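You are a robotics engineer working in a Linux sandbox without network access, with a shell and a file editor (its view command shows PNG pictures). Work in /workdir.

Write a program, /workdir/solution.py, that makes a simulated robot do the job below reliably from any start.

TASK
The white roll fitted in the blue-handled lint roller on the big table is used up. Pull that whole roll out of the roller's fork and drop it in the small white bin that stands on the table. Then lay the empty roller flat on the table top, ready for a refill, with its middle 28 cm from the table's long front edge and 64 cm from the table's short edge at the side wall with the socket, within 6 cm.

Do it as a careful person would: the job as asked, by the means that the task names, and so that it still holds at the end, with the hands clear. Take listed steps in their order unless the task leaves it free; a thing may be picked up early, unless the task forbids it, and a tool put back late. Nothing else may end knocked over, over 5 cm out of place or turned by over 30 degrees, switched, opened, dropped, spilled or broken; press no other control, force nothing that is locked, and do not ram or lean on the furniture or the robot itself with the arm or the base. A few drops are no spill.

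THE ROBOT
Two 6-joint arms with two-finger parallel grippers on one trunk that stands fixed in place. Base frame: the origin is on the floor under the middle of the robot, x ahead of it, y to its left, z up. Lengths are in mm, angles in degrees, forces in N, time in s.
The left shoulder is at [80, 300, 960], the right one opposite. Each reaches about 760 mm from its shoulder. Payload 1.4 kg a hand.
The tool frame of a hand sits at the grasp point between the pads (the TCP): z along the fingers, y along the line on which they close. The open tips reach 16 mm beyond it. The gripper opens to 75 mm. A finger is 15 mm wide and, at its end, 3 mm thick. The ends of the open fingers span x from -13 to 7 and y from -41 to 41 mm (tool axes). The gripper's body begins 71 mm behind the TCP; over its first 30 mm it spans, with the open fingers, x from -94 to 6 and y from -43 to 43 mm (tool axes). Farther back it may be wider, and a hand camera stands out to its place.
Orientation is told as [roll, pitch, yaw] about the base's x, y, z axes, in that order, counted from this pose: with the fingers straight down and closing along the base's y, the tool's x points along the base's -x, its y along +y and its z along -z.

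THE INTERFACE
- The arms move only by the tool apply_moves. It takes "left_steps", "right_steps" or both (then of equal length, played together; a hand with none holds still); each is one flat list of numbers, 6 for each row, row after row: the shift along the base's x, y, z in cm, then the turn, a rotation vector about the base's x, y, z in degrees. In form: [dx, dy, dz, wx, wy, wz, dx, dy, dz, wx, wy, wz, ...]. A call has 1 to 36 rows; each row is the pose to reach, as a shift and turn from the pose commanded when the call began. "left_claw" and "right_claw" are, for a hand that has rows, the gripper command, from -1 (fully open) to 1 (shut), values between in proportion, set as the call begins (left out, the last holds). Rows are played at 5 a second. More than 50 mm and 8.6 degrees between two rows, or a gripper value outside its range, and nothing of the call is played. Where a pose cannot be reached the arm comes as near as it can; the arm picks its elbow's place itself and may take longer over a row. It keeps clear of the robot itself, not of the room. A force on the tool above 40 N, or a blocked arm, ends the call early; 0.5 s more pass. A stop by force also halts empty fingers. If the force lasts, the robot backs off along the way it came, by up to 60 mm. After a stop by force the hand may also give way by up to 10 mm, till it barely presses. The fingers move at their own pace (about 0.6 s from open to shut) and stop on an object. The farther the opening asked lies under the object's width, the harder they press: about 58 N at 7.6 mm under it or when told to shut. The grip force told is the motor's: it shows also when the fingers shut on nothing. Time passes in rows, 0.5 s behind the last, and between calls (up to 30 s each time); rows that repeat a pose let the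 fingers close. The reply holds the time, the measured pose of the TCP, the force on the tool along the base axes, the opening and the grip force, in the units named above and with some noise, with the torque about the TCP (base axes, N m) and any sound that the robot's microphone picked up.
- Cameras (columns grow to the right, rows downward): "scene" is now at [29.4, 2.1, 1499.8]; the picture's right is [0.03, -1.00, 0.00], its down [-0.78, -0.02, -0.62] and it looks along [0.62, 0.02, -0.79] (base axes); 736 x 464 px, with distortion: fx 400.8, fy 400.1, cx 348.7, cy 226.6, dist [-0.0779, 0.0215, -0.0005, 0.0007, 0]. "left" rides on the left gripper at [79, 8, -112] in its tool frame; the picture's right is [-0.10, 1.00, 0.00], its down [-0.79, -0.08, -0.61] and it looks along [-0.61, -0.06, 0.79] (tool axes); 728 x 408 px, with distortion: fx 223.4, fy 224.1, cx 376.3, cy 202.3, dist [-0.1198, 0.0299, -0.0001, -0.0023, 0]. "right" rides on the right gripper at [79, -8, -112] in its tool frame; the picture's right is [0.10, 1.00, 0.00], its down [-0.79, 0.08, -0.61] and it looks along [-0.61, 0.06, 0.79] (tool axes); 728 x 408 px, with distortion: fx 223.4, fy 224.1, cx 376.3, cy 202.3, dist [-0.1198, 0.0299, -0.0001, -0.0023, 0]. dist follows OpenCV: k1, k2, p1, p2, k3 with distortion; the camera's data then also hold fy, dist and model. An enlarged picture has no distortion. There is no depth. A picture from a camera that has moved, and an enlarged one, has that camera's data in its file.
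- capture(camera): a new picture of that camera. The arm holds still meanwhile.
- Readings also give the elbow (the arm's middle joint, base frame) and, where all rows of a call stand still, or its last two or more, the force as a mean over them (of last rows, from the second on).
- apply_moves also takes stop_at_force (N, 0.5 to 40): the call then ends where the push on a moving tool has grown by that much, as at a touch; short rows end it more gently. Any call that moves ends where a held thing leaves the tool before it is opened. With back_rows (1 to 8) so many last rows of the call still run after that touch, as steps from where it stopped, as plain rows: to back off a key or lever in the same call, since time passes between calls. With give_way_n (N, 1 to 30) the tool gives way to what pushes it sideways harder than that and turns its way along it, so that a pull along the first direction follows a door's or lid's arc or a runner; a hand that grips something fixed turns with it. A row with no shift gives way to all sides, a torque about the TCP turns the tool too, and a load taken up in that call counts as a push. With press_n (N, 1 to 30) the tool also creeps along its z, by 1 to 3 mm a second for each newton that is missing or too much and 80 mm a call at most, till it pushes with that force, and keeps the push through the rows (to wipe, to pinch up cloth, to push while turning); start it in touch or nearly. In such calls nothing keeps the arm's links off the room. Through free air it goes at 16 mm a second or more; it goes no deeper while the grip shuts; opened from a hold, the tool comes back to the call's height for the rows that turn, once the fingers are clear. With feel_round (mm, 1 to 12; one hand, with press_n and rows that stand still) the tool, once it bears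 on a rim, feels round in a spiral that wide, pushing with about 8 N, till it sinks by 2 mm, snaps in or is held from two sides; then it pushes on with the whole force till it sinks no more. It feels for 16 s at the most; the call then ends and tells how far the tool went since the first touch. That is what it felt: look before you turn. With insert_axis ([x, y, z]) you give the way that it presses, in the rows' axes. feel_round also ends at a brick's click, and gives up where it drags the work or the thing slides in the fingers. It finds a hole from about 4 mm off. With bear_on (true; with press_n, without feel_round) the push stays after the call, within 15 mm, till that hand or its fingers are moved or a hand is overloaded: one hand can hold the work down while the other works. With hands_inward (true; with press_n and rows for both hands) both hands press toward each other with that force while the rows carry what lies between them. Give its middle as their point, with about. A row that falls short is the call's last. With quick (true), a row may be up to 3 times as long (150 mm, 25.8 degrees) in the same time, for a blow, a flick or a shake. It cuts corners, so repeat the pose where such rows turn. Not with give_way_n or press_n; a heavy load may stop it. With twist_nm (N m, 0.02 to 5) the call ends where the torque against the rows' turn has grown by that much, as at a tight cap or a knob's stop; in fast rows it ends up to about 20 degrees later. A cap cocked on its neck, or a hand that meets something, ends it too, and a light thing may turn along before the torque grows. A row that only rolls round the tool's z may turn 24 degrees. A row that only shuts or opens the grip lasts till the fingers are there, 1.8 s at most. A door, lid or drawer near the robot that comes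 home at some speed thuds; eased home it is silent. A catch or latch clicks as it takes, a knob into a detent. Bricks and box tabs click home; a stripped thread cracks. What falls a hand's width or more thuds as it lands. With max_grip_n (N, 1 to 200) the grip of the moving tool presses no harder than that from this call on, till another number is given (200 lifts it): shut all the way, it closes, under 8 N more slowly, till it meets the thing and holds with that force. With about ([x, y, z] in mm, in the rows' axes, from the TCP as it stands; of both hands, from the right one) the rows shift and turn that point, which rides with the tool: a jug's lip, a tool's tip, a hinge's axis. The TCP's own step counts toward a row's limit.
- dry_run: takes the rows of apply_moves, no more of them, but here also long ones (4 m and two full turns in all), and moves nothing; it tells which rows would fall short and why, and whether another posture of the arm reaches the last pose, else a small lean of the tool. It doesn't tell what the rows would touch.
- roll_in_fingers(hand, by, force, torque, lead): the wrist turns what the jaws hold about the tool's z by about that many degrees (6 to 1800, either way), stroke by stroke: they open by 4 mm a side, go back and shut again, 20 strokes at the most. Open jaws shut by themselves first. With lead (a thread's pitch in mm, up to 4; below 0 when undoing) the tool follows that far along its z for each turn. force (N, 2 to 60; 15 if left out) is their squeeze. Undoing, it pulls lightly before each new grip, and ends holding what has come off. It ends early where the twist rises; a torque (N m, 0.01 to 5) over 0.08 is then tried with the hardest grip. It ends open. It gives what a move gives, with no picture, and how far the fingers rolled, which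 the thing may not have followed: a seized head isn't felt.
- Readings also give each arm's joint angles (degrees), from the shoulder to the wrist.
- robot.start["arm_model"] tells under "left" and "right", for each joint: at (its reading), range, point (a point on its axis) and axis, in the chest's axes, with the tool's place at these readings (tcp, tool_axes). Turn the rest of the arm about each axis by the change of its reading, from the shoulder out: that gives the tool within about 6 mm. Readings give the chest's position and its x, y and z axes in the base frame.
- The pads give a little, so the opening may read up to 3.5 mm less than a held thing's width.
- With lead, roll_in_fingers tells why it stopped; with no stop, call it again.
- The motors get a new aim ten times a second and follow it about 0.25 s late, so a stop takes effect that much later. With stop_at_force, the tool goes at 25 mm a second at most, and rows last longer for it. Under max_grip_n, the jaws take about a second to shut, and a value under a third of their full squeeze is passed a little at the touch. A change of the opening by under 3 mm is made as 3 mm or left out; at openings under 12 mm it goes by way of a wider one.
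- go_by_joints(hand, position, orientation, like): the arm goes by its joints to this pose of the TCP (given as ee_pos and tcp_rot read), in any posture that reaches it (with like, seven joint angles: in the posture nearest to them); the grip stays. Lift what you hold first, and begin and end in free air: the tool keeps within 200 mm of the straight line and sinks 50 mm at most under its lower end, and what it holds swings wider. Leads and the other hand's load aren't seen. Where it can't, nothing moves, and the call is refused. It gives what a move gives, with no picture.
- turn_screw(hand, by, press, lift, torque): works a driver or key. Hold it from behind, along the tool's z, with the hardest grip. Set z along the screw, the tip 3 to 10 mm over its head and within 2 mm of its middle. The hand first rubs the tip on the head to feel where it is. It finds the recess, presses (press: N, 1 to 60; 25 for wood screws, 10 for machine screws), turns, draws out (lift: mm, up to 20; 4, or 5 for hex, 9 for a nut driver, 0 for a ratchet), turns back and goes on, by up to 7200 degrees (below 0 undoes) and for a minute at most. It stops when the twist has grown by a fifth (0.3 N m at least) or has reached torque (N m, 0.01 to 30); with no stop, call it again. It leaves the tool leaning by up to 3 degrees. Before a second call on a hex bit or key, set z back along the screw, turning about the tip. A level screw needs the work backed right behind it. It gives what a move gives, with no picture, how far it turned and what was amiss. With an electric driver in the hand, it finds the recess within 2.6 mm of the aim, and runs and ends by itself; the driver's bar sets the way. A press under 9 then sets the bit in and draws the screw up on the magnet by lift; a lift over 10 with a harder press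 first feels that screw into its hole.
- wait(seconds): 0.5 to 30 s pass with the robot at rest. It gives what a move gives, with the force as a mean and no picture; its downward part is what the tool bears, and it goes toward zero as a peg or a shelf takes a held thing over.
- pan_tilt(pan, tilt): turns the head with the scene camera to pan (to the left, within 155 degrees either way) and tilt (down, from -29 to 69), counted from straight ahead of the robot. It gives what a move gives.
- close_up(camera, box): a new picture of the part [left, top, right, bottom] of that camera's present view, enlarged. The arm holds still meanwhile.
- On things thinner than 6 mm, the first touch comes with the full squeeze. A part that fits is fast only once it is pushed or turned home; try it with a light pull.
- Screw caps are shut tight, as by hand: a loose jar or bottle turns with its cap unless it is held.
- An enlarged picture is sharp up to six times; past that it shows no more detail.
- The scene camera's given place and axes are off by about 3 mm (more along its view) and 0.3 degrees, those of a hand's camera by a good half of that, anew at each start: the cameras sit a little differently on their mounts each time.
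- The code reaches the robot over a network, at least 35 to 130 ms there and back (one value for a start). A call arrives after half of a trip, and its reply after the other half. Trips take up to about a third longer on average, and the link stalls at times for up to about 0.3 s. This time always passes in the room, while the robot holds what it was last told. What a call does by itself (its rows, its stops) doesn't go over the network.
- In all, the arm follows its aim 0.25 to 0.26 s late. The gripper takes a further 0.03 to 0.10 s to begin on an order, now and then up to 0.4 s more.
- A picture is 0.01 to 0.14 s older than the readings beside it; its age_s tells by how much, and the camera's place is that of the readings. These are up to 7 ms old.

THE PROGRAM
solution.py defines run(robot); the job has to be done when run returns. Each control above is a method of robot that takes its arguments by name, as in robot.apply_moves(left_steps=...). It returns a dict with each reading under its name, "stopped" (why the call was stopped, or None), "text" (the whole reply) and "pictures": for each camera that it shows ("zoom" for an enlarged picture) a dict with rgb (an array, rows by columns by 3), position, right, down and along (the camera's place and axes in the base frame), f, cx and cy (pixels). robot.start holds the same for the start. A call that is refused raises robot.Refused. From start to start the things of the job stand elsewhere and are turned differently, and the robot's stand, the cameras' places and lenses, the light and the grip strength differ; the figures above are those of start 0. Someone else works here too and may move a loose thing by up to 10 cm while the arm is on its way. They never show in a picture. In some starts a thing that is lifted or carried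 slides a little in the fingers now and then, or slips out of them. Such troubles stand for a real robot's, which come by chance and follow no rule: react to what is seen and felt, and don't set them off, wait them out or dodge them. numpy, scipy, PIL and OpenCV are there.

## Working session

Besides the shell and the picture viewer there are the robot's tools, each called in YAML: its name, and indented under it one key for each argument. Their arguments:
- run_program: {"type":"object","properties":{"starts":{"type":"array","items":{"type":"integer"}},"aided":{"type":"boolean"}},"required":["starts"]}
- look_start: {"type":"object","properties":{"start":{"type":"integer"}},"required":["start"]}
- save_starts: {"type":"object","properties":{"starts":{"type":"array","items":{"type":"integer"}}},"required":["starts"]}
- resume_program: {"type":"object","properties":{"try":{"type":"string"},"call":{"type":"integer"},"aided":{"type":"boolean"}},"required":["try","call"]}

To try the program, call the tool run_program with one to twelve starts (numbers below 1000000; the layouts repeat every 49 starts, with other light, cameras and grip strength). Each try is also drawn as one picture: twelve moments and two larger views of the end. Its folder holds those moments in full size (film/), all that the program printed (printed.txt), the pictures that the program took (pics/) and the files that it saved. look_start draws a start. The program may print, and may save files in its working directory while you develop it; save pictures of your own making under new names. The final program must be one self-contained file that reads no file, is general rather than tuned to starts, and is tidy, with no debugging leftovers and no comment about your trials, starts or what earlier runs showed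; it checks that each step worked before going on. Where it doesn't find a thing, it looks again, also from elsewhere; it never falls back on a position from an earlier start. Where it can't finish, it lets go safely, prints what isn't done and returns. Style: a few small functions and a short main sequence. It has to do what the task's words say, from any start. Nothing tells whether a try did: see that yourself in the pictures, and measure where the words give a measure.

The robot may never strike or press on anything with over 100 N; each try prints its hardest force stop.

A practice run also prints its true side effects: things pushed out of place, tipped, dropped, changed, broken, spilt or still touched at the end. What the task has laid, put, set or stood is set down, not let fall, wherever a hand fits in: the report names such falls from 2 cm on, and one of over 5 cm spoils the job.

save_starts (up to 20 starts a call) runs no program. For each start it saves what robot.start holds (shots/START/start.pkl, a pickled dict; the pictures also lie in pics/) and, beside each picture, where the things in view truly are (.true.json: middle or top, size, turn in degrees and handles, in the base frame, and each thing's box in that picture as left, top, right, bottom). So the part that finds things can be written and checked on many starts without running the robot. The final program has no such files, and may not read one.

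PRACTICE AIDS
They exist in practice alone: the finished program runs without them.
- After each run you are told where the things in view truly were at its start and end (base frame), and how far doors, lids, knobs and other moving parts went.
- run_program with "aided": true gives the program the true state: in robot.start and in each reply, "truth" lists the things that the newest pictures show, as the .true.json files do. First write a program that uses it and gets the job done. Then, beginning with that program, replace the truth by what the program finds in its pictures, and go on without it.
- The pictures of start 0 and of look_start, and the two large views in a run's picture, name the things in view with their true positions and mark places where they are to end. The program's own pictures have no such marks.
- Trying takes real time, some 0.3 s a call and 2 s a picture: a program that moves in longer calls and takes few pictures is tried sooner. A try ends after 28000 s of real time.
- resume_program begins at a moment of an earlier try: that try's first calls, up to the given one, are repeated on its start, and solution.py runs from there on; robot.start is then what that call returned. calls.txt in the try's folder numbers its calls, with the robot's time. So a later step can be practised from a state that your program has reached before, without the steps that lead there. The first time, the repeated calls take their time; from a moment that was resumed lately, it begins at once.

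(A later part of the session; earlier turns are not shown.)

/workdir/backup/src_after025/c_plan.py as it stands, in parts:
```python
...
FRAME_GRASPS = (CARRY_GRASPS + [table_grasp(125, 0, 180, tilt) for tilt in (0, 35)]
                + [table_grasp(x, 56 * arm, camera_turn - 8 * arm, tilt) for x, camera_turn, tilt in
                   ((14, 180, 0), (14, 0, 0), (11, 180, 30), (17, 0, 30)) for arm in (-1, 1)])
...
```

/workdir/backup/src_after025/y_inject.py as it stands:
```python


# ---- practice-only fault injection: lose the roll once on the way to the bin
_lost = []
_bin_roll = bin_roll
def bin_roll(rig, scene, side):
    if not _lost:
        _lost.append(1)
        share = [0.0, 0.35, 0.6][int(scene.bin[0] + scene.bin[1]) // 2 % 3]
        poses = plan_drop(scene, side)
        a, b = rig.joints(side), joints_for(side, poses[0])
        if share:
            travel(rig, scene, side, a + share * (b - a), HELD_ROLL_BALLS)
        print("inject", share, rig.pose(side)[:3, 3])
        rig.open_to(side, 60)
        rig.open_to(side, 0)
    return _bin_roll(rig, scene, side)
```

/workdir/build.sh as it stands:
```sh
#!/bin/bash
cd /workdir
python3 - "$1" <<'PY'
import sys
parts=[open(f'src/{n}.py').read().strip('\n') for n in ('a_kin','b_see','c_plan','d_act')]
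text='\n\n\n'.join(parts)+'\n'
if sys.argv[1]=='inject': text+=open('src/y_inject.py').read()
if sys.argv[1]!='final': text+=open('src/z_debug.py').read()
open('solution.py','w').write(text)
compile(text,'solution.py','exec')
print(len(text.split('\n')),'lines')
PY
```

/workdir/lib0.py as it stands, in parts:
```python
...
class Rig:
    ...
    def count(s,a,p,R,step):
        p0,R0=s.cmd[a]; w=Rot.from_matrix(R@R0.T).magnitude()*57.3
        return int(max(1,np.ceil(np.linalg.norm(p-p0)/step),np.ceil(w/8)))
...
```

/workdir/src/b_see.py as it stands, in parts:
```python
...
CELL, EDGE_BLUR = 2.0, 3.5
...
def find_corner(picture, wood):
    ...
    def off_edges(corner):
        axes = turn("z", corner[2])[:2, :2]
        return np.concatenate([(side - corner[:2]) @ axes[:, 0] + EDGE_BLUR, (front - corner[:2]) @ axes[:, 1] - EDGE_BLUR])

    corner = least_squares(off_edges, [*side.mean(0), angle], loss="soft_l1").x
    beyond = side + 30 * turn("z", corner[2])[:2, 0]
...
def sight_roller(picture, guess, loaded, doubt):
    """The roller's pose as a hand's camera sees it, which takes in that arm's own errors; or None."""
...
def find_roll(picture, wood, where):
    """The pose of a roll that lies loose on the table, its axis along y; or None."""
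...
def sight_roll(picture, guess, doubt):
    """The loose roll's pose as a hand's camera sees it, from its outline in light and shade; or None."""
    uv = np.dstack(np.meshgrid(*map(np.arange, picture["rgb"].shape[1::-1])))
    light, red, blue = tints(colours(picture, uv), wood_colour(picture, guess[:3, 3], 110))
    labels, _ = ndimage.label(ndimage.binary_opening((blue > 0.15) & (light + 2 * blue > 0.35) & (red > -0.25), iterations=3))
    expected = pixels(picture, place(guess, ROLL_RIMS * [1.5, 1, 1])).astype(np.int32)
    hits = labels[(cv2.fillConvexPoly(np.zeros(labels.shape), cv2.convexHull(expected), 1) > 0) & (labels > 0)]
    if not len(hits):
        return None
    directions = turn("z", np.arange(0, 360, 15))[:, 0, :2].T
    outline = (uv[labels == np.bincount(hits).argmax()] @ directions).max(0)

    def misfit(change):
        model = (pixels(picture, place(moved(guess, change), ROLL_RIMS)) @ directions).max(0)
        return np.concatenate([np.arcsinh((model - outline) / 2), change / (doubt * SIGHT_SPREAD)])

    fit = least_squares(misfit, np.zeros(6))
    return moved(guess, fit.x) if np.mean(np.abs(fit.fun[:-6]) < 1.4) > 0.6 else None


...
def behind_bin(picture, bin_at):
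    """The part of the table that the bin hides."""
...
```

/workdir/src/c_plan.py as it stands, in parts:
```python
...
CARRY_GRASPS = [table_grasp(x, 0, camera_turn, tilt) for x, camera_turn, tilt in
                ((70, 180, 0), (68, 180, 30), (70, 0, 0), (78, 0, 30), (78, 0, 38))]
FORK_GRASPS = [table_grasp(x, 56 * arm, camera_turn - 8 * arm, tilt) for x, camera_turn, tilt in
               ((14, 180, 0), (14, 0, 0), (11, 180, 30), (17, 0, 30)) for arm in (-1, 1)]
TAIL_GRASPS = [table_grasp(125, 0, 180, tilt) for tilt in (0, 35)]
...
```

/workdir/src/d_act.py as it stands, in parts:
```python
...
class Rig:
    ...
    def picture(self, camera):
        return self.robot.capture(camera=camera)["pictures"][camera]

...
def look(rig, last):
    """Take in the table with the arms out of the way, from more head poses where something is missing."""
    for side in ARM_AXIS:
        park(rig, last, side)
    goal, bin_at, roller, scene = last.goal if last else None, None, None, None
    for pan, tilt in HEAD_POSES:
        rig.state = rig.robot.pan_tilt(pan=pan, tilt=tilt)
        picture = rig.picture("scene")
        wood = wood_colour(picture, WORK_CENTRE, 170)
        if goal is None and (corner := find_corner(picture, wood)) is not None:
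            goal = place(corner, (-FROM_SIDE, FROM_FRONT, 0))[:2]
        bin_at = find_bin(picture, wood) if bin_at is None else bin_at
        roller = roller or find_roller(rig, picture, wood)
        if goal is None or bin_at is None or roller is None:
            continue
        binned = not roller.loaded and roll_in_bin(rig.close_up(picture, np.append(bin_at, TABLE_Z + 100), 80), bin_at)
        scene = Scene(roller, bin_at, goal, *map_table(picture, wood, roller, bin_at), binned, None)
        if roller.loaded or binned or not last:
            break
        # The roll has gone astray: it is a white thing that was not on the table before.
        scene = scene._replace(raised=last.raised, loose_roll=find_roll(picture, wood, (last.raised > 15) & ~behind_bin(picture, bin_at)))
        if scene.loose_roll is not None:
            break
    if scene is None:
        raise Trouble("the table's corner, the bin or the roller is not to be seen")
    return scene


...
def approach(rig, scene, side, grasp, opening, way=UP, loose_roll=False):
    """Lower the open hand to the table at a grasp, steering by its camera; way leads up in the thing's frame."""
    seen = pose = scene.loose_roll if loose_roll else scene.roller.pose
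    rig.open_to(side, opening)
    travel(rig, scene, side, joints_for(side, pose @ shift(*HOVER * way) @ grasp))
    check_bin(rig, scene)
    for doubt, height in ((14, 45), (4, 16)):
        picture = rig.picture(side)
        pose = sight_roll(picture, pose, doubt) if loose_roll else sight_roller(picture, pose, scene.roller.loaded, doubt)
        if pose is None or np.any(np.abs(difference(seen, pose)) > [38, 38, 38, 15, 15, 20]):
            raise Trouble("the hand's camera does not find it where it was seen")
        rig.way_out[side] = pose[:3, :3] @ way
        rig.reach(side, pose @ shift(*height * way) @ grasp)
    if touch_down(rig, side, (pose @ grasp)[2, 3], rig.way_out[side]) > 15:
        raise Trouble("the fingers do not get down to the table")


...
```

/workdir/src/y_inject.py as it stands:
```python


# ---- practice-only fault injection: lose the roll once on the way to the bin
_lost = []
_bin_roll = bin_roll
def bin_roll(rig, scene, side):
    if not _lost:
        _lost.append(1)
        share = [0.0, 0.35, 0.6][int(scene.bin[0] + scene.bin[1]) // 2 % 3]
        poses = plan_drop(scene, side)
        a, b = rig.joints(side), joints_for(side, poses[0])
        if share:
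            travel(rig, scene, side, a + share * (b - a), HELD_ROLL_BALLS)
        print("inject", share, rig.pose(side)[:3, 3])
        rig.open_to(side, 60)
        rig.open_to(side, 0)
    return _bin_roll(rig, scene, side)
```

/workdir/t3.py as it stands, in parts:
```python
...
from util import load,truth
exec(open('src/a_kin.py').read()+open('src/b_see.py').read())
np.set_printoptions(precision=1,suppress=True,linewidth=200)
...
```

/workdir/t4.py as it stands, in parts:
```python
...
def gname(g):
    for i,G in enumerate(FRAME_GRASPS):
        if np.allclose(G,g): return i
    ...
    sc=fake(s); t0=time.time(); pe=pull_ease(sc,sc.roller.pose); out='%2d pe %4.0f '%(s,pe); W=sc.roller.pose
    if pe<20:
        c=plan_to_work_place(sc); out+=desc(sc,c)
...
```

```bash
cd /workdir && python3 - <<'PY'
def sub(path, old, new):
    t=open(path).read()
    assert t.count(old)==1, (path, old[:50], t.count(old))
    open(path,'w').write(t.replace(old,new))
c='src/c_plan.py'; d='src/d_act.py'; b='src/b_see.py'
sub(b,'''        return np.concatenate([(side - corner[:2]) @ axes[:, 0] + EDGE_BLUR, (front - corner[:2]) @ axes[:, 1] - EDGE_BLUR])
''','''        return np.concatenate([(side - corner[:2]) @ axes[:, 0] + EDGE_BLUR,
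                               (front - corner[:2]) @ axes[:, 1] - EDGE_BLUR])
''')
sub(b,'''    labels, _ = ndimage.label(ndimage.binary_opening((blue > 0.15) & (light + 2 * blue > 0.35) & (red > -0.25), iterations=3))
''','''    paper = (blue > 0.15) & (light + 2 * blue > 0.35) & (red > -0.25)
    labels, _ = ndimage.label(ndimage.binary_opening(paper, iterations=3))
''')
sub(d,'''        scene = scene._replace(raised=last.raised, loose_roll=find_roll(picture, wood, (last.raised > 15) & ~behind_bin(picture, bin_at)))
''','''        was_clear = (last.raised > 15) & ~behind_bin(picture, bin_at)
        scene = scene._replace(raised=last.raised, loose_roll=find_roll(picture, wood, was_clear))
''')
sub(d,'''        picture = rig.picture(side)
        pose = sight_roll(picture, pose, doubt) if loose_roll else sight_roller(picture, pose, scene.roller.loaded, doubt)
''','''        view = rig.picture(side)
        pose = sight_roll(view, pose, doubt) if loose_roll else sight_roller(view, pose, scene.roller.loaded, doubt)
''')
sub('t4.py','enumerate(FRAME_GRASPS)','enumerate(CARRY_GRASPS+FORK_GRASPS+TAIL_GRASPS)')
sub('t4.py','if pe<20:','if pe<=16:')
PY
./build.sh final; awk 'length>120{print FILENAME": "FNR": "length}' src/[a-d]*.py
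python3 - <<'PY'
import ast,re,collections
t=open('/workdir/solution.py').read()
tree=ast.parse(t)
defs=set()
for n in tree.body:
    if isinstance(n,(ast.FunctionDef,ast.ClassDef)):
        defs.add(n.name)
        if isinstance(n,ast.ClassDef):
            defs|={m.name for m in n.body if isinstance(m,ast.FunctionDef)}
    elif isinstance(n,ast.Assign):
        for tg in n.targets:
            for x in ast.walk(tg):
                if isinstance(x,ast.Name): defs.add(x.id)
print([d for d in defs if len(re.findall(r'\b'+d+r'\b',t))<2])
PY
timeout 560 python3 t4.py | cut -c1-190
```

```text
995 lines
['run', '__init__']
 0 pe -165 l g3 to [445. 165.]   70 ease st 62 way 63 end 63 lie 141 pe 42 d 275 | l g0 to [523. 100.]   50 ease st 91 way 50 end 36 lie 97 off 0 | drop 75 31 22 0.3 0.7
 1 pe  -61 l g0 to [325. 240.]   90 ease st 81 way 49 end 89 lie 29 pe 40 d 247 | l g0 to [523. 100.]   50 ease st 89 way 33 end 33 lie 65 off 0 | drop 75 16 22 0.2 0.6
 2 pe   15 l g0 to [460. 150.]   70 ease st 53 way 76 end 82 lie 112 pe 40 d 243 | l g1 to [559.  64.]  110 ease st 64 way 56 end 38 lie 69 off 0 | drop 75 22 22 0.2 0.7
 3 pe  -61 l g2 to [355. 165.]   70 ease st 73 way 69 end 92 lie 78 pe 43 d 333 | l g0 to [488.  64.]   60 ease st 109 way 59 end 40 lie 78 off 0 | drop 75 32 22 0.2 0.7
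 4 pe  -57 l g1 to [385.  75.]  110 ease st 61 way 80 end 121 lie 72 pe 46 d 262 | r g12 to [665. -42.]   40 ease st 102 way 48 end 31 lie 76 off 0 | drop 75 26 22 0.2 0.6
 5 pe  -22 l g0 to [355. 105.]   70 ease st 44 way 44 end 106 lie 45 pe 43 d 335 | r g3 to [559.  -8.]   40 ease st 110 way 37 end 37 lie 37 off 0 | drop 75 39 22 0.2 0.7
 6 pe  -95 l g3 to [445. 150.]   70 ease st 153 way 57 end 57 lie 51 pe 52 d 293 | l g4 to [594.  28.]    0 ease st 42 way 42 end 42 lie 93 off 0 | drop 75 35 22 0.2 0.7
 7 pe   57  | r g3 to [559.  -8.]   50 ease st 88 way 49 end 31 lie 96 off 0 | drop 75 27 22 0.0 0.5
 8 pe  -11 l g0 to [355. 105.]   70 ease st 55 way 55 end 106 lie 45 pe 43 d 427 | r g3 to [559.  -8.]   50 ease st 110 way 49 end 31 lie 96 off 0 | drop 75 50 22 0.2 0.7
 9 pe  -25 l g0 to [355. 120.]  110 ease st 76 way 102 end 101 lie 82 pe 42 d 250 | l g0 to [523. 100.]   50 ease st 101 way 50 end 36 lie 97 off 0 | drop 75 19 22 0.2 0.5
10 pe  -34 r g0 to [355.  30.]  120 ease st 68 way 10 end 47 lie 79 pe 28 d 231 | l g0 to [488.  64.]   60 ease st 75 way 59 end 40 lie 101 off 0 | drop 75 19 22 0.6 0.8
11 pe  -30 l g0 to [355. 120.]  110 ease st 94 way 102 end 101 lie 82 pe 50 d 307 | l g1 to [559.  64.]  110 ease st 85 way 56 end 38 lie 94 off 0 | drop 75 44 22 0.2 0.6
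12 pe -129 l g2 to [370.  90.]   70 ease st 32 way 50 end 60 lie 102 pe 57 d 365 | l g1 to [523.  28.]   90 ease st 107 way 50 end 32 lie 106 off 0 | drop 75 28 22 0.2 0.8
13 pe   39  | r g3 to [559.  -8.]   40 ease st 101 way 40 end 37 lie 67 off 0 | drop 75 16 22 0.0 0.8
14 pe   -6 l g0 to [325. 165.]  100 ease st 73 way 72 end 103 lie 52 pe 48 d 270 | l g0 to [488.  64.]   60 ease st 103 way 43 end 40 lie 59 off 0 | drop 75 15 22 0.3 0.6
15 pe  -94 l g3 to [460. 150.]   70 ease st 142 way 60 end 60 lie 59 pe 50 d 395 | r g4 to [559.  -8.]   70 ease st 45 way 60 end 49 lie 106 off 0 | drop 75 26 22 0.2 0.7
16 pe  -63 l g0 to [340. 165.]  100 ease st 72 way 51 end 113 lie 31 pe 46 d 306 | l g1 to [523.  28.]  100 ease st 74 way 50 end 52 lie 62 off 0 | drop 75 20 22 0.2 0.5
17 pe -118 l g2 to [370. 150.]   70 ease st 70 way 57 end 87 lie 51 pe 57 d 355 | l g1 to [594. 100.]  130 ease st 76 way 51 end 33 lie 75 off 0 | drop 75 52 22 0.2 0.7
18 pe -102 l g2 to [355. 165.]   70 ease st 97 way 48 end 92 lie 28 pe 43 d 329 | l g1 to [523.  28.]   90 ease st 70 way 48 end 32 lie 83 off 0 | drop 75 20 22 0.2 0.7
19 pe  -95 l g3 to [460. 165.]   70 ease st 118 way 66 end 66 lie 99 pe 41 d 274 | l g1 to [559.  64.]  110 ease st 57 way 56 end 38 lie 76 off 0 | drop 75 28 22 0.2 0.7
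20 pe  -10 l g0 to [355. 150.]   70 ease st 35 way 38 end 97 lie 42 pe 41 d 245 | l g8 to [507.  44.]   10 ease st 45 way 20 end 20 lie 21 off 23 | drop 75 44 22 0.2 0.2
21 pe  -28 l g0 to [310. 180.]  100 ease st 42 way 51 end 88 lie 42 pe 41 d 243 | l g5 to [507.  60.] -130 ease st 43 way 8 end 24 lie 8 off 36 | drop 75 45 22 0.2 0.1
22 pe  -86 l g3 to [400. 165.]   70 ease st 84 way 53 end 53 lie 63 pe 41 d 244 | l g1 to [559.  64.]  110 ease st 64 way 53 end 38 lie 53 off 0 | drop 75 18 22 0.2 0.8
23 pe  -40 l g2 to [370. 135.]   70 ease st 73 way 79 end 80 lie 59 pe 40 d 241 | r g12 to [594.  28.]   40 ease st 35 way 30 end 30 lie 30 off 0 | drop 75 24 22 0.3 0.8
24 pe   35  | r g12 to [594.  28.]   80 ease st 87 way 37 end 35 lie 116 off 0 | drop 75 25 22 0.0 0.6
25 pe  -49 l g0 to [385.  15.]  120 ease st 44 way 57 end 55 lie 38 pe 42 d 248 | l g1 to [559.  64.]  120 ease st 120 way 58 end 53 lie 95 off 0 | drop 75 32 22 0.2 0.8
26 pe  -67 l g1 to [385.  75.]  110 ease st 76 way 92 end 121 lie 72 pe 42 d 248 | l g1 to [559.  64.]  110 ease st 121 way 56 end 38 lie 94 off 0 | drop 75 31 22 0.3 0.6
27 pe  -92 l g3 to [430. 120.]   70 ease st 100 way 41 end 41 lie 111 pe 54 d 292 | l g1 to [523.  28.]   90 ease st 81 way 50 end 32 lie 106 off 0 | drop 75 17 22 0.2 0.7
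28 pe  -60 l g0 to [460. 165.]   70 ease st 49 way 47 end 85 lie 99 pe 41 d 284 | l g1 to [559.  64.]  110 ease st 57 way 56 end 38 lie 94 off 0 | drop 75 19 22 0.2 0.7
29 pe  -26 l g0 to [295. 240.]  100 ease st 86 way 26 end 72 lie 61 pe 25 d 188 | l g9 to [523. 100.]  150 ease st 68 way 31 end 50 lie 38 off 0 | drop 75 30 22 0.2 0.3
30 pe  -74 r g0 to [400. -30.]  120 ease st 66 way 58 end 77 lie 67 pe 42 d 265 | r g1 to [559.  -8.] -170 ease st 34 way 34 end 31 lie 75 off 0 | drop 75 47 22 0.2 0.8
31 pe  -25 l g0 to [460. 165.]   70 ease st 81 way 55 end 85 lie 47 pe 41 d 258 | l g12 to [559.  -8.]    0 ease st 59 way 31 end 77 lie 31 off 0 | drop 75 32 22 0.2 0.5
32 pe -170 l g2 to [385. 165.]   70 ease st 52 way 68 end 96 lie 48 pe 50 d 335 | l g1 to [523.  28.]   90 ease st 66 way 50 end 32 lie 92 off 0 | drop 75 25 22 0.3 0.8
33 pe  -61 l g0 to [310. 195.]  100 ease st 43 way 40 end 88 lie 31 pe 38 d 236 | l g9 to [531.  44.]  180 ease st 94 way 16 end 35 lie 21 off 18 | drop 75 32 22 0.2 0.1
34 pe -149 l g2 to [355. 165.]   70 ease st 64 way 48 end 92 lie 28 pe 43 d 358 | l g1 to [523.  28.]   90 ease st 70 way 48 end 32 lie 91 off 0 | drop 75 27 22 0.2 0.7
35 pe -160 l g3 to [370. 180.]   70 ease st 58 way 52 end 52 lie 41 pe 42 d 247 | l g1 to [559.  64.]  130 ease st 59 way 30 end 48 lie 33 off 0 | drop 75 24 22 0.2 0.7
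36 pe   65  | r g3 to [559.  -8.]   50 ease st 75 way 49 end 31 lie 96 off 0 | drop 75 42 22 0.0 0.5
37 pe -152 l g4 to [475. 135.]   70 ease st 46 way 38 end 42 lie 81 pe 49 d 329 | r g4 to [559.  -8.]   70 ease st 44 way 36 end 34 lie 103 off 0 | drop 75 25 22 0.2 0.6
38 pe  -56 l g1 to [370. 105.]  110 ease st 38 way 57 end 100 lie 83 pe 45 d 365 | r g12 to [594.  28.]   90 ease st 112 way 49 end 31 lie 106 off 0 | drop 75 40 22 0.2 0.6
39 pe  -21 l g0 to [355. 120.]   70 ease st 44 way 44 end 109 lie 68 pe 43 d 370 | l g1 to [559.  64.]  110 ease st 96 way 56 end 38 lie 94 off 0 | drop 75 38 22 0.2 0.8
40 pe  -32 r g0 to [385. -30.]  120 ease st 70 way 74 end 74 lie 57 pe 42 d 248 | r g1 to [559.  -8.] -170 ease st 29 way 29 end 31 lie 75 off 0 | drop 75 46 22 0.2 0.8
41 pe -184 l g2 to [340. 195.]   80 ease st 57 way 56 end 76 lie 36 pe 41 d 245 | l g5 to [488.  64.] -140 ease st 51 way 32 end 34 lie 40 off 0 | drop 75 23 22 0.2 0.5
42 pe  -25 l g0 to [295. 225.]  100 ease st 44 way 41 end 73 lie 21 pe 33 d 216 | l g9 to [488.  64.]  150 ease st 79 way 31 end 60 lie 33 off 0 | drop 75 16 22 0.2 0.4
43 pe  -25 l g0 to [325. 165.]  100 ease st 44 way 60 end 103 lie 42 pe 42 d 248 | l g9 to [551.  25.] -170 ease st 110 way 10 end 10 lie 10 off 33 | drop 75 40 22 0.2 0.1
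44 pe   35  | l g1 to [594. 100.]  130 ease st 51 way 33 end 33 lie 49 off 0 | drop 75 35 22 0.0 0.8
45 pe  -65 l g0 to [355. 120.]  110 ease st 62 way 62 end 101 lie 69 pe 50 d 360 | l g1 to [523.  28.]  110 ease st 85 way 87 end 68 lie 94 off 0 | drop 75 29 22 0.3 0.5
46 pe -185 l g2 to [370. 120.]   70 ease st 58 way 49 end 73 lie 29 pe 44 d 259 | l g1 to [559.   0.]  150 ease st 92 way 28 end 30 lie 28 off 8 | drop 75 26 22 0.2 0.6
47 pe  -31 l g0 to [310. 210.]  100 ease st 95 way 87 end 88 lie 72 pe 43 d 257 | l g1 to [523. 100.]  100 ease st 49 way 35 end 66 lie 35 off 0 | drop 75 20 22 0.2 0.5
48 pe  -25 l g0 to [430. 120.]   90 ease st 60 way 54 end 80 lie 41 pe 42 d 313 | r g3 to [559.  -8.]   50 ease st 33 way 49 end 31 lie 76 off 0 | drop 75 32 22 0.3 0.6
```

```bash
cd /workdir && ./build.sh dev
```

```text
1053 lines
```

run_program:
  starts: [224,226,227,228,230,231,232,234]
  aided: false

```text
start 224: the program ran to its end; ended at 213 s after 164 calls; force stops 0; side effects: none; picture: runs/026_start224/film.png
truly, at the start (base frame, mm): blue lint roller middle [484.0, 73.0, 774.0], turned -11.0 degrees; table bin middle [506.0, -179.0, 820.0], turned 46.0 degrees; clothes care table top [583.0, 335.0, 760.0], turned -45.0 degrees; blue roller drum middle [498.0, 145.0, 779.0], turned to 0.0 degrees (shut 0.0, open 360.0); blue roller's outer sheet middle [714.0, 205.0, 780.0], its own corners [[699.0, 254.0, 807.0], [752.0, 171.0, 807.0], [722.0, 152.0, 802.0], [669.0, 234.0, 802.0]], 48% lying open; polo shirt middle [429.0, 684.0, 762.0], its own corners (two of the hem, then the upper outer ends) [[42.0, 649.0, 762.0], [393.0, 295.0, 762.0], [809.0, 522.0, 761.0], [268.0, 1064.0, 761.0]], the middle of its top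 edge [650.0, 905.0, 762.0], 100% lying open; wrapped refill drum middle [824.0, 293.0, 779.0], turned to 0.0 degrees (shut 0.0, open 360.0); refill wrapper middle [824.0, 293.0, 780.0], its own corners [[780.0, 316.0, 799.0], [865.0, 267.0, 799.0], [864.0, 265.0, 799.0], [779.0, 314.0, 799.0]], 37% lying open
truly, at the end (base frame, mm): blue lint roller middle [561.0, 53.0, 768.0], turned -158.0 degrees; blue roller's fitted roll middle [523.0, -176.0, 820.0], turned -171.0 degrees; table bin middle [506.0, -179.0, 820.0], turned 46.0 degrees; clothes care table top [583.0, 335.0, 760.0], turned -45.0 degrees; polo shirt middle [429.0, 684.0, 762.0], its own corners (two of the hem, then the upper outer ends) [[42.0, 649.0, 762.0], [393.0, 295.0, 762.0], [809.0, 522.0, 761.0], [268.0, 1064.0, 761.0]], the middle of its top edge [650.0, 905.0, 762.0], 100% lying open; blue roller drum middle [523.0, -176.0, 820.0], turned to 8.1 degrees (shut 0.0, open 360.0)
truly, parts that move: blue roller drum turns from 0 (shut) to 360 (open) degrees: 0 at the start, -1.8 to 8.1 on the way, 8.1 at the end; wrapped refill drum turns from 0 (shut) to 360 (open) degrees: 0 at the start, 0 to 0 on the way, 0 at the end; top care table drawer slides from 0 (shut) to 359 (open) mm: 0 at the start, 0 to 0 on the way, 0 at the end

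start 226: the program ran to its end; ended at 773 s after 620 calls; force stops 0; side effects: none; picture: runs/026_start226/film.png
truly, at the start (base frame, mm): blue lint roller middle [420.0, -99.0, 774.0], turned -61.0 degrees; table bin middle [629.0, -275.0, 820.0], turned 124.0 degrees; clothes care table top [583.0, 264.0, 760.0], turned -45.0 degrees; blue roller drum middle [484.0, -63.0, 779.0], turned to 0.0 degrees (shut 0.0, open 360.0); polo shirt middle [429.0, 613.0, 762.0], its own corners (two of the hem, then the upper outer ends) [[42.0, 578.0, 762.0], [393.0, 225.0, 762.0], [809.0, 452.0, 761.0], [268.0, 993.0, 761.0]], the middle of its top edge [650.0, 834.0, 762.0], 100% lying open; blue roller's outer sheet middle [714.0, 134.0, 780.0], its own corners [[699.0, 183.0, 807.0], [752.0, 101.0, 807.0], [722.0, 81.0, 802.0], [669.0, 163.0, 802.0]], 48% lying open; wrapped refill drum middle [824.0, 223.0, 779.0], turned to 0.0 degrees (shut 0.0, open 360.0); refill wrapper middle [824.0, 223.0, 780.0], its own corners [[780.0, 245.0, 799.0], [865.0, 196.0, 799.0], [864.0, 195.0, 799.0], [779.0, 244.0, 799.0]], 37% lying open
truly, at the end (base frame, mm): blue lint roller middle [547.0, -13.0, 768.0], turned -131.0 degrees; blue roller's fitted roll middle [643.0, -272.0, 818.0], turned -167.0 degrees; table bin middle [630.0, -275.0, 820.0], turned 124.0 degrees; clothes care table top [583.0, 264.0, 760.0], turned -45.0 degrees; polo shirt middle [429.0, 613.0, 762.0], its own corners (two of the hem, then the upper outer ends) [[42.0, 578.0, 762.0], [393.0, 225.0, 762.0], [809.0, 452.0, 761.0], [268.0, 993.0, 761.0]], the middle of its top edge [650.0, 834.0, 762.0], 100% lying open; blue roller drum middle [643.0, -272.0, 818.0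], turned to 109.5 degrees (shut 0.0, open 360.0)
truly, parts that move: blue roller drum turns from 0 (shut) to 360 (open) degrees: 0 at the start, -6.2 to 109.5 on the way, 109.5 at the end; wrapped refill drum turns from 0 (shut) to 360 (open) degrees: 0 at the start, 0 to 0 on the way, 0 at the end; top care table drawer slides from 0 (shut) to 359 (open) mm: 0 at the start, 0 to 0 on the way, 0 at the end; fabric spray pump slides from 0 (shut) to 5 (open) mm: -0 at the start, -0 to -0 on the way, -0 at the end
Step broken off: stopped in row 2 (left hand): the arm was blocked (hand on something outside); the commanded pose is now the measured one
Step broken off: stopped in row 2 (left hand): the arm was blocked (hand on something outside); the commanded pose is now the measured one
Step broken off: stopped in row 2 (left hand): the arm was blocked; the commanded pose is now the measured one
Step broken off: stopped in row 2 (left hand): the arm was blocked (hand on something outside); the commanded pose is now the measured one
Step broken off: stopped in row 2 (left hand): the arm was blocked; the commanded pose is now the measured one
Step broken off: stopped in row 2 (left hand): the arm was blocked (hand on something outside); the commanded pose is now the measured one
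Step broken off: stopped in row 2 (left hand): the arm was blocked (hand on something outside); the commanded pose is now the measured one
Step broken off: stopped in row 2 (left hand): the arm was blocked (hand on something outside); the commanded pose is now the measured one

start 227: the program ran to its end; ended at 248 s after 193 calls; force stops 0; side effects: none; picture: runs/026_start227/film.png
truly, at the start (base frame, mm): blue lint roller middle [461.0, 169.0, 774.0], turned 171.0 degrees; table bin middle [548.0, -136.0, 820.0], turned 61.0 degrees; clothes care table top [583.0, 264.0, 760.0], turned -45.0 degrees; blue roller drum middle [450.0, 97.0, 779.0], turned to 0.0 degrees (shut 0.0, open 360.0); polo shirt middle [429.0, 613.0, 762.0], its own corners (two of the hem, then the upper outer ends) [[42.0, 578.0, 762.0], [393.0, 225.0, 762.0], [809.0, 452.0, 761.0], [268.0, 993.0, 761.0]], the middle of its top edge [650.0, 834.0, 762.0], 100% lying open; blue roller's outer sheet middle [714.0, 134.0, 780.0], its own corners [[699.0, 183.0, 807.0], [752.0, 101.0, 807.0], [722.0, 81.0, 802.0], [669.0, 163.0, 802.0]], 48% lying open; wrapped refill drum middle [824.0, 223.0, 779.0], turned to 0.0 degrees (shut 0.0, open 360.0); refill wrapper middle [824.0, 223.0, 780.0], its own corners [[780.0, 245.0, 799.0], [865.0, 196.0, 799.0], [864.0, 195.0, 799.0], [779.0, 244.0, 799.0]], 37% lying open
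truly, at the end (base frame, mm): blue lint roller middle [553.0, 6.0, 768.0], turned 39.0 degrees; blue roller's fitted roll middle [561.0, -129.0, 818.0], turned -126.0 degrees; table bin middle [549.0, -136.0, 820.0], turned 61.0 degrees; clothes care table top [583.0, 264.0, 760.0], turned -45.0 degrees; polo shirt middle [429.0, 613.0, 762.0], its own corners (two of the hem, then the upper outer ends) [[42.0, 578.0, 762.0], [393.0, 225.0, 762.0], [809.0, 452.0, 761.0], [268.0, 993.0, 761.0]], the middle of its top edge [650.0, 834.0, 762.0], 100% lying open
truly, parts that move: blue roller drum turns from 0 (shut) to 360 (open) degrees: 0 at the start, -8.5 to 74.1 on the way, 74.1 at the end; wrapped refill drum turns from 0 (shut) to 360 (open) degrees: 0 at the start, 0 to 0 on the way, 0 at the end
Step broken off: stopped in row 5 (left hand): the held thing left the tool; the commanded pose is now the measured one

start 228: the program ran to its end; ended at 214 s after 168 calls; force stops 0; side effects: none; picture: runs/026_start228/film.png
truly, at the start (base frame, mm): blue lint roller middle [434.0, 69.0, 774.0], turned 66.0 degrees; blue roller's fitted roll middle [367.0, 99.0, 779.0], turned 66.0 degrees; table bin middle [535.0, -189.0, 820.0], turned -83.0 degrees; clothes care table top [547.0, 300.0, 760.0], turned -45.0 degrees; blue roller drum middle [367.0, 99.0, 779.0], turned to 0.0 degrees (shut 0.0, open 360.0); blue roller's outer sheet middle [679.0, 170.0, 780.0], its own corners [[664.0, 218.0, 807.0], [717.0, 136.0, 807.0], [687.0, 116.0, 802.0], [634.0, 199.0, 802.0]], 48% lying open; polo shirt middle [394.0, 649.0, 762.0], its own corners (two of the hem, then the upper outer ends) [[6.0, 613.0, 762.0], [358.0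, 260.0, 762.0], [774.0, 487.0, 761.0], [233.0, 1029.0, 761.0]], the middle of its top edge [615.0, 870.0, 762.0], 100% lying open; wrapped refill drum middle [788.0, 258.0, 779.0], turned to 0.0 degrees (shut 0.0, open 360.0); refill wrapper middle [788.0, 258.0, 780.0], its own corners [[745.0, 281.0, 799.0], [830.0, 232.0, 799.0], [829.0, 230.0, 799.0], [744.0, 279.0, 799.0]], 37% lying open; top care table drawer middle [750.0, -278.0, 618.0], slid to 0.0 (shut 0.0, open 359.0)
truly, at the end (base frame, mm): blue lint roller middle [518.0, 24.0, 768.0], turned -179.0 degrees; blue roller's fitted roll middle [553.0, -183.0, 820.0], turned -159.0 degrees; table bin middle [536.0, -188.0, 820.0], turned -83.0 degrees; clothes care table top [547.0, 300.0, 760.0], turned -45.0 degrees; polo shirt middle [394.0, 649.0, 762.0], its own corners (two of the hem, then the upper outer ends) [[6.0, 613.0, 762.0], [358.0, 260.0, 762.0], [774.0, 487.0, 761.0], [233.0, 1029.0, 761.0]], the middle of its top edge [615.0, 870.0, 762.0], 100% lying open
truly, parts that move: blue roller drum turns from 0 (shut) to 360 (open) degrees: 0 at the start, -16.1 to 0 on the way, -16.1 at the end; wrapped refill drum turns from 0 (shut) to 360 (open) degrees: 0 at the start, 0 to 0 on the way, 0 at the end; top care table drawer slides from 0 (shut) to 359 (open) mm: 0 at the start, 0 to 0 on the way, 0 at the end; fabric spray pump slides from 0 (shut) to 5 (open) mm: -0 at the start, -0 to -0 on the way, -0 at the end

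start 230: the program ran to its end; ended at 198 s after 156 calls; force stops 0; side effects: none; picture: runs/026_start230/film.png
truly, at the start (base frame, mm): blue lint roller middle [345.0, 107.0, 774.0], turned 80.0 degrees; blue roller's fitted roll middle [273.0, 119.0, 779.0], turned 80.0 degrees; table bin middle [544.0, -190.0, 820.0], turned -178.0 degrees; clothes care table top [547.0, 300.0, 760.0], turned -45.0 degrees; blue roller drum middle [273.0, 119.0, 779.0], turned to 0.0 degrees (shut 0.0, open 360.0); blue roller's outer sheet middle [679.0, 170.0, 780.0], its own corners [[664.0, 218.0, 807.0], [717.0, 136.0, 807.0], [687.0, 116.0, 802.0], [634.0, 199.0, 802.0]], 48% lying open; polo shirt middle [394.0, 649.0, 762.0], its own corners (two of the hem, then the upper outer ends) [[6.0, 613.0, 762.0], [358.0, 260.0, 762.0], [774.0, 487.0, 761.0], [233.0, 1029.0, 761.0]], the middle of its top edge [615.0, 870.0, 762.0], 100% lying open; wrapped refill drum middle [788.0, 258.0, 779.0], turned to 0.0 degrees (shut 0.0, open 360.0); wrapped refill roll middle [788.0, 258.0, 779.0], turned -30.0 degrees; refill wrapper middle [788.0, 258.0, 780.0], its own corners [[745.0, 281.0, 799.0], [830.0, 232.0, 799.0], [829.0, 230.0, 799.0], [744.0, 279.0, 799.0]], 37% lying open; top care table drawer middle [750.0, -278.0, 618.0], slid to 0.0 (shut 0.0, open 359.0)
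truly, at the end (base frame, mm): blue lint roller middle [517.0, 29.0, 768.0], turned -179.0 degrees; blue roller's fitted roll middle [559.0, -190.0, 818.0], turned -178.0 degrees; table bin middle [544.0, -190.0, 820.0], turned -178.0 degrees; clothes care table top [547.0, 300.0, 760.0], turned -45.0 degrees; polo shirt middle [394.0, 649.0, 762.0], its own corners (two of the hem, then the upper outer ends) [[6.0, 613.0, 762.0], [358.0, 260.0, 762.0], [774.0, 487.0, 761.0], [233.0, 1029.0, 761.0]], the middle of its top edge [615.0, 870.0, 762.0], 100% lying open; blue roller drum middle [559.0, -190.0, 818.0], turned to -11.7 degrees (shut 0.0, open 360.0)
truly, parts that move: blue roller drum turns from 0 (shut) to 360 (open) degrees: 0 at the start, -21.4 to 0 on the way, -11.7 at the end; wrapped refill drum turns from 0 (shut) to 360 (open) degrees: 0 at the start, 0 to 0 on the way, 0 at the end; top care table drawer slides from 0 (shut) to 359 (open) mm: 0 at the start, 0 to 0 on the way, 0 at the end; fabric spray pump slides from 0 (shut) to 5 (open) mm: -0 at the start, -0 to -0 on the way, -0 at the end

start 231: the program ran to its end; ended at 204 s after 163 calls; force stops 0; side effects: none; picture: runs/026_start231/film.png
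truly, at the start (base frame, mm): blue lint roller middle [590.0, 109.0, 774.0], turned 58.0 degrees; table bin middle [494.0, -86.0, 820.0], turned 76.0 degrees; clothes care table top [583.0, 335.0, 760.0], turned -45.0 degrees; blue roller drum middle [528.0, 148.0, 779.0], turned to 0.0 degrees (shut 0.0, open 360.0); blue roller's outer sheet middle [714.0, 205.0, 780.0], its own corners [[699.0, 254.0, 807.0], [752.0, 171.0, 807.0], [722.0, 152.0, 802.0], [669.0, 234.0, 802.0]], 48% lying open; polo shirt middle [429.0, 684.0, 762.0], its own corners (two of the hem, then the upper outer ends) [[42.0, 649.0, 762.0], [393.0, 295.0, 762.0], [809.0, 522.0, 761.0], [268.0, 1064.0, 761.0]], the middle of its top edge [650.0, 905.0, 762.0], 100% lying open; wrapped refill drum middle [824.0, 293.0, 779.0], turned to 0.0 degrees (shut 0.0, open 360.0); refill wrapper middle [824.0, 293.0, 780.0], its own corners [[780.0, 316.0, 799.0], [865.0, 267.0, 799.0], [864.0, 265.0, 799.0], [779.0, 314.0, 799.0]], 37% lying open
truly, at the end (base frame, mm): blue lint roller middle [565.0, 51.0, 768.0], turned 89.0 degrees; blue roller's fitted roll middle [510.0, -81.0, 819.0], turned -151.0 degrees; table bin middle [494.0, -86.0, 820.0], turned 76.0 degrees; clothes care table top [583.0, 335.0, 760.0], turned -45.0 degrees; polo shirt middle [429.0, 684.0, 762.0], its own corners (two of the hem, then the upper outer ends) [[42.0, 649.0, 762.0], [393.0, 295.0, 762.0], [809.0, 522.0, 761.0], [268.0, 1064.0, 761.0]], the middle of its top edge [650.0, 905.0, 762.0], 100% lying open; dusting cloth middle [4.0, 750.0, 763.0], its own corners [[-110.0, 742.0, 763.0], [9.0, 639.0, 764.0], [113.0, 757.0, 763.0], [-6.0, 860.0, 764.0]], 100% lying open
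truly, parts that move: blue roller drum turns from 0 (shut) to 360 (open) degrees: 0 at the start, -4 to 3.7 on the way, 3.7 at the end; wrapped refill drum turns from 0 (shut) to 360 (open) degrees: 0 at the start, 0 to 0 on the way, 0 at the end; fabric spray pump slides from 0 (shut) to 5 (open) mm: -0 at the start, -0 to -0 on the way, -0 at the end; top care table drawer slides from 0 (shut) to 359 (open) mm: 0 at the start, 0 to 0 on the way, 0 at the end

start 232: the program ran to its end; ended at 142 s after 114 calls; force stops 0; side effects: none; picture: runs/026_start232/film.png
truly, at the start (base frame, mm): blue lint roller middle [408.0, 89.0, 774.0], turned -173.0 degrees; blue roller's fitted roll middle [417.0, 16.0, 779.0], turned -173.0 degrees; table bin middle [611.0, -260.0, 820.0], turned -137.0 degrees; clothes care table top [583.0, 264.0, 760.0], turned -45.0 degrees; blue roller drum middle [417.0, 16.0, 779.0], turned to 0.0 degrees (shut 0.0, open 360.0); polo shirt middle [429.0, 613.0, 762.0], its own corners (two of the hem, then the upper outer ends) [[42.0, 578.0, 762.0], [393.0, 225.0, 762.0], [809.0, 452.0, 761.0], [268.0, 993.0, 761.0]], the middle of its top edge [650.0, 834.0, 762.0], 100% lying open; blue roller's outer sheet middle [714.0, 134.0, 780.0], its own corners [[699.0, 183.0, 807.0], [752.0, 101.0, 807.0], [722.0, 81.0, 802.0], [669.0, 163.0, 802.0]], 48% lying open; wrapped refill drum middle [824.0, 223.0, 779.0], turned to 0.0 degrees (shut 0.0, open 360.0); refill wrapper middle [824.0, 223.0, 780.0], its own corners [[780.0, 245.0, 799.0], [865.0, 196.0, 799.0], [864.0, 195.0, 799.0], [779.0, 244.0, 799.0]], 37% lying open
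truly, at the end (base frame, mm): blue lint roller middle [546.0, -7.0, 768.0], turned -139.0 degrees; blue roller's fitted roll middle [626.0, -256.0, 818.0], turned -173.0 degrees; table bin middle [612.0, -260.0, 820.0], turned -138.0 degrees; clothes care table top [583.0, 264.0, 760.0], turned -45.0 degrees; polo shirt middle [429.0, 613.0, 762.0], its own corners (two of the hem, then the upper outer ends) [[42.0, 578.0, 762.0], [393.0, 225.0, 762.0], [809.0, 452.0, 761.0], [268.0, 993.0, 761.0]], the middle of its top edge [650.0, 834.0, 762.0], 100% lying open; blue roller drum middle [626.0, -256.0, 818.0], turned to 26.4 degrees (shut 0.0, open 360.0)
truly, parts that move: blue roller drum turns from 0 (shut) to 360 (open) degrees: 0 at the start, 0 to 26.4 on the way, 26.4 at the end; wrapped refill drum turns from 0 (shut) to 360 (open) degrees: 0 at the start, 0 to 0 on the way, 0 at the end; top care table drawer slides from 0 (shut) to 359 (open) mm: 0 at the start, 0 to 0 on the way, 0 at the end; fabric spray pump slides from 0 (shut) to 5 (open) mm: -0 at the start, -0 to -0 on the way, -0 at the end

start 234: the program ran to its end; ended at 214 s after 176 calls; force stops 0; side effects: none; picture: runs/026_start234/film.png
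truly, at the start (base frame, mm): blue lint roller middle [497.0, 64.0, 774.0], turned -36.0 degrees; table bin middle [603.0, -264.0, 820.0], turned -108.0 degrees; clothes care table top [618.0, 300.0, 760.0], turned -45.0 degrees; blue roller drum middle [540.0, 124.0, 779.0], turned to 0.0 degrees (shut 0.0, open 360.0); polo shirt middle [464.0, 649.0, 762.0], its own corners (two of the hem, then the upper outer ends) [[77.0, 613.0, 762.0], [428.0, 260.0, 762.0], [844.0, 487.0, 761.0], [303.0, 1029.0, 761.0]], the middle of its top edge [686.0, 870.0, 762.0], 100% lying open; blue roller's outer sheet middle [749.0, 170.0, 780.0], its own corners [[734.0, 218.0, 807.0], [788.0, 136.0, 807.0], [758.0, 116.0, 802.0], [704.0, 199.0, 802.0]], 48% lying open
truly, at the end (base frame, mm): blue lint roller middle [582.0, 38.0, 768.0], turned 130.0 degrees; blue roller's fitted roll middle [619.0, -265.0, 818.0], turned -178.0 degrees; table bin middle [604.0, -264.0, 820.0], turned -108.0 degrees; clothes care table top [618.0, 300.0, 760.0], turned -45.0 degrees; polo shirt middle [464.0, 649.0, 762.0], its own corners (two of the hem, then the upper outer ends) [[77.0, 613.0, 762.0], [428.0, 260.0, 762.0], [844.0, 487.0, 761.0], [303.0, 1029.0, 761.0]], the middle of its top edge [686.0, 870.0, 762.0], 100% lying open; blue roller drum middle [619.0, -265.0, 818.0], turned to 1.1 degrees (shut 0.0, open 360.0)
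truly, parts that move: blue roller drum turns from 0 (shut) to 360 (open) degrees: 0 at the start, -16 to 2.6 on the way, 1.1 at the end; wrapped refill drum turns from 0 (shut) to 360 (open) degrees: 0 at the start, 0 to 0 on the way, 0 at the end; top care table drawer slides from 0 (shut) to 359 (open) mm: 0 at the start, 0 to 0 on the way, 0 at the end
```

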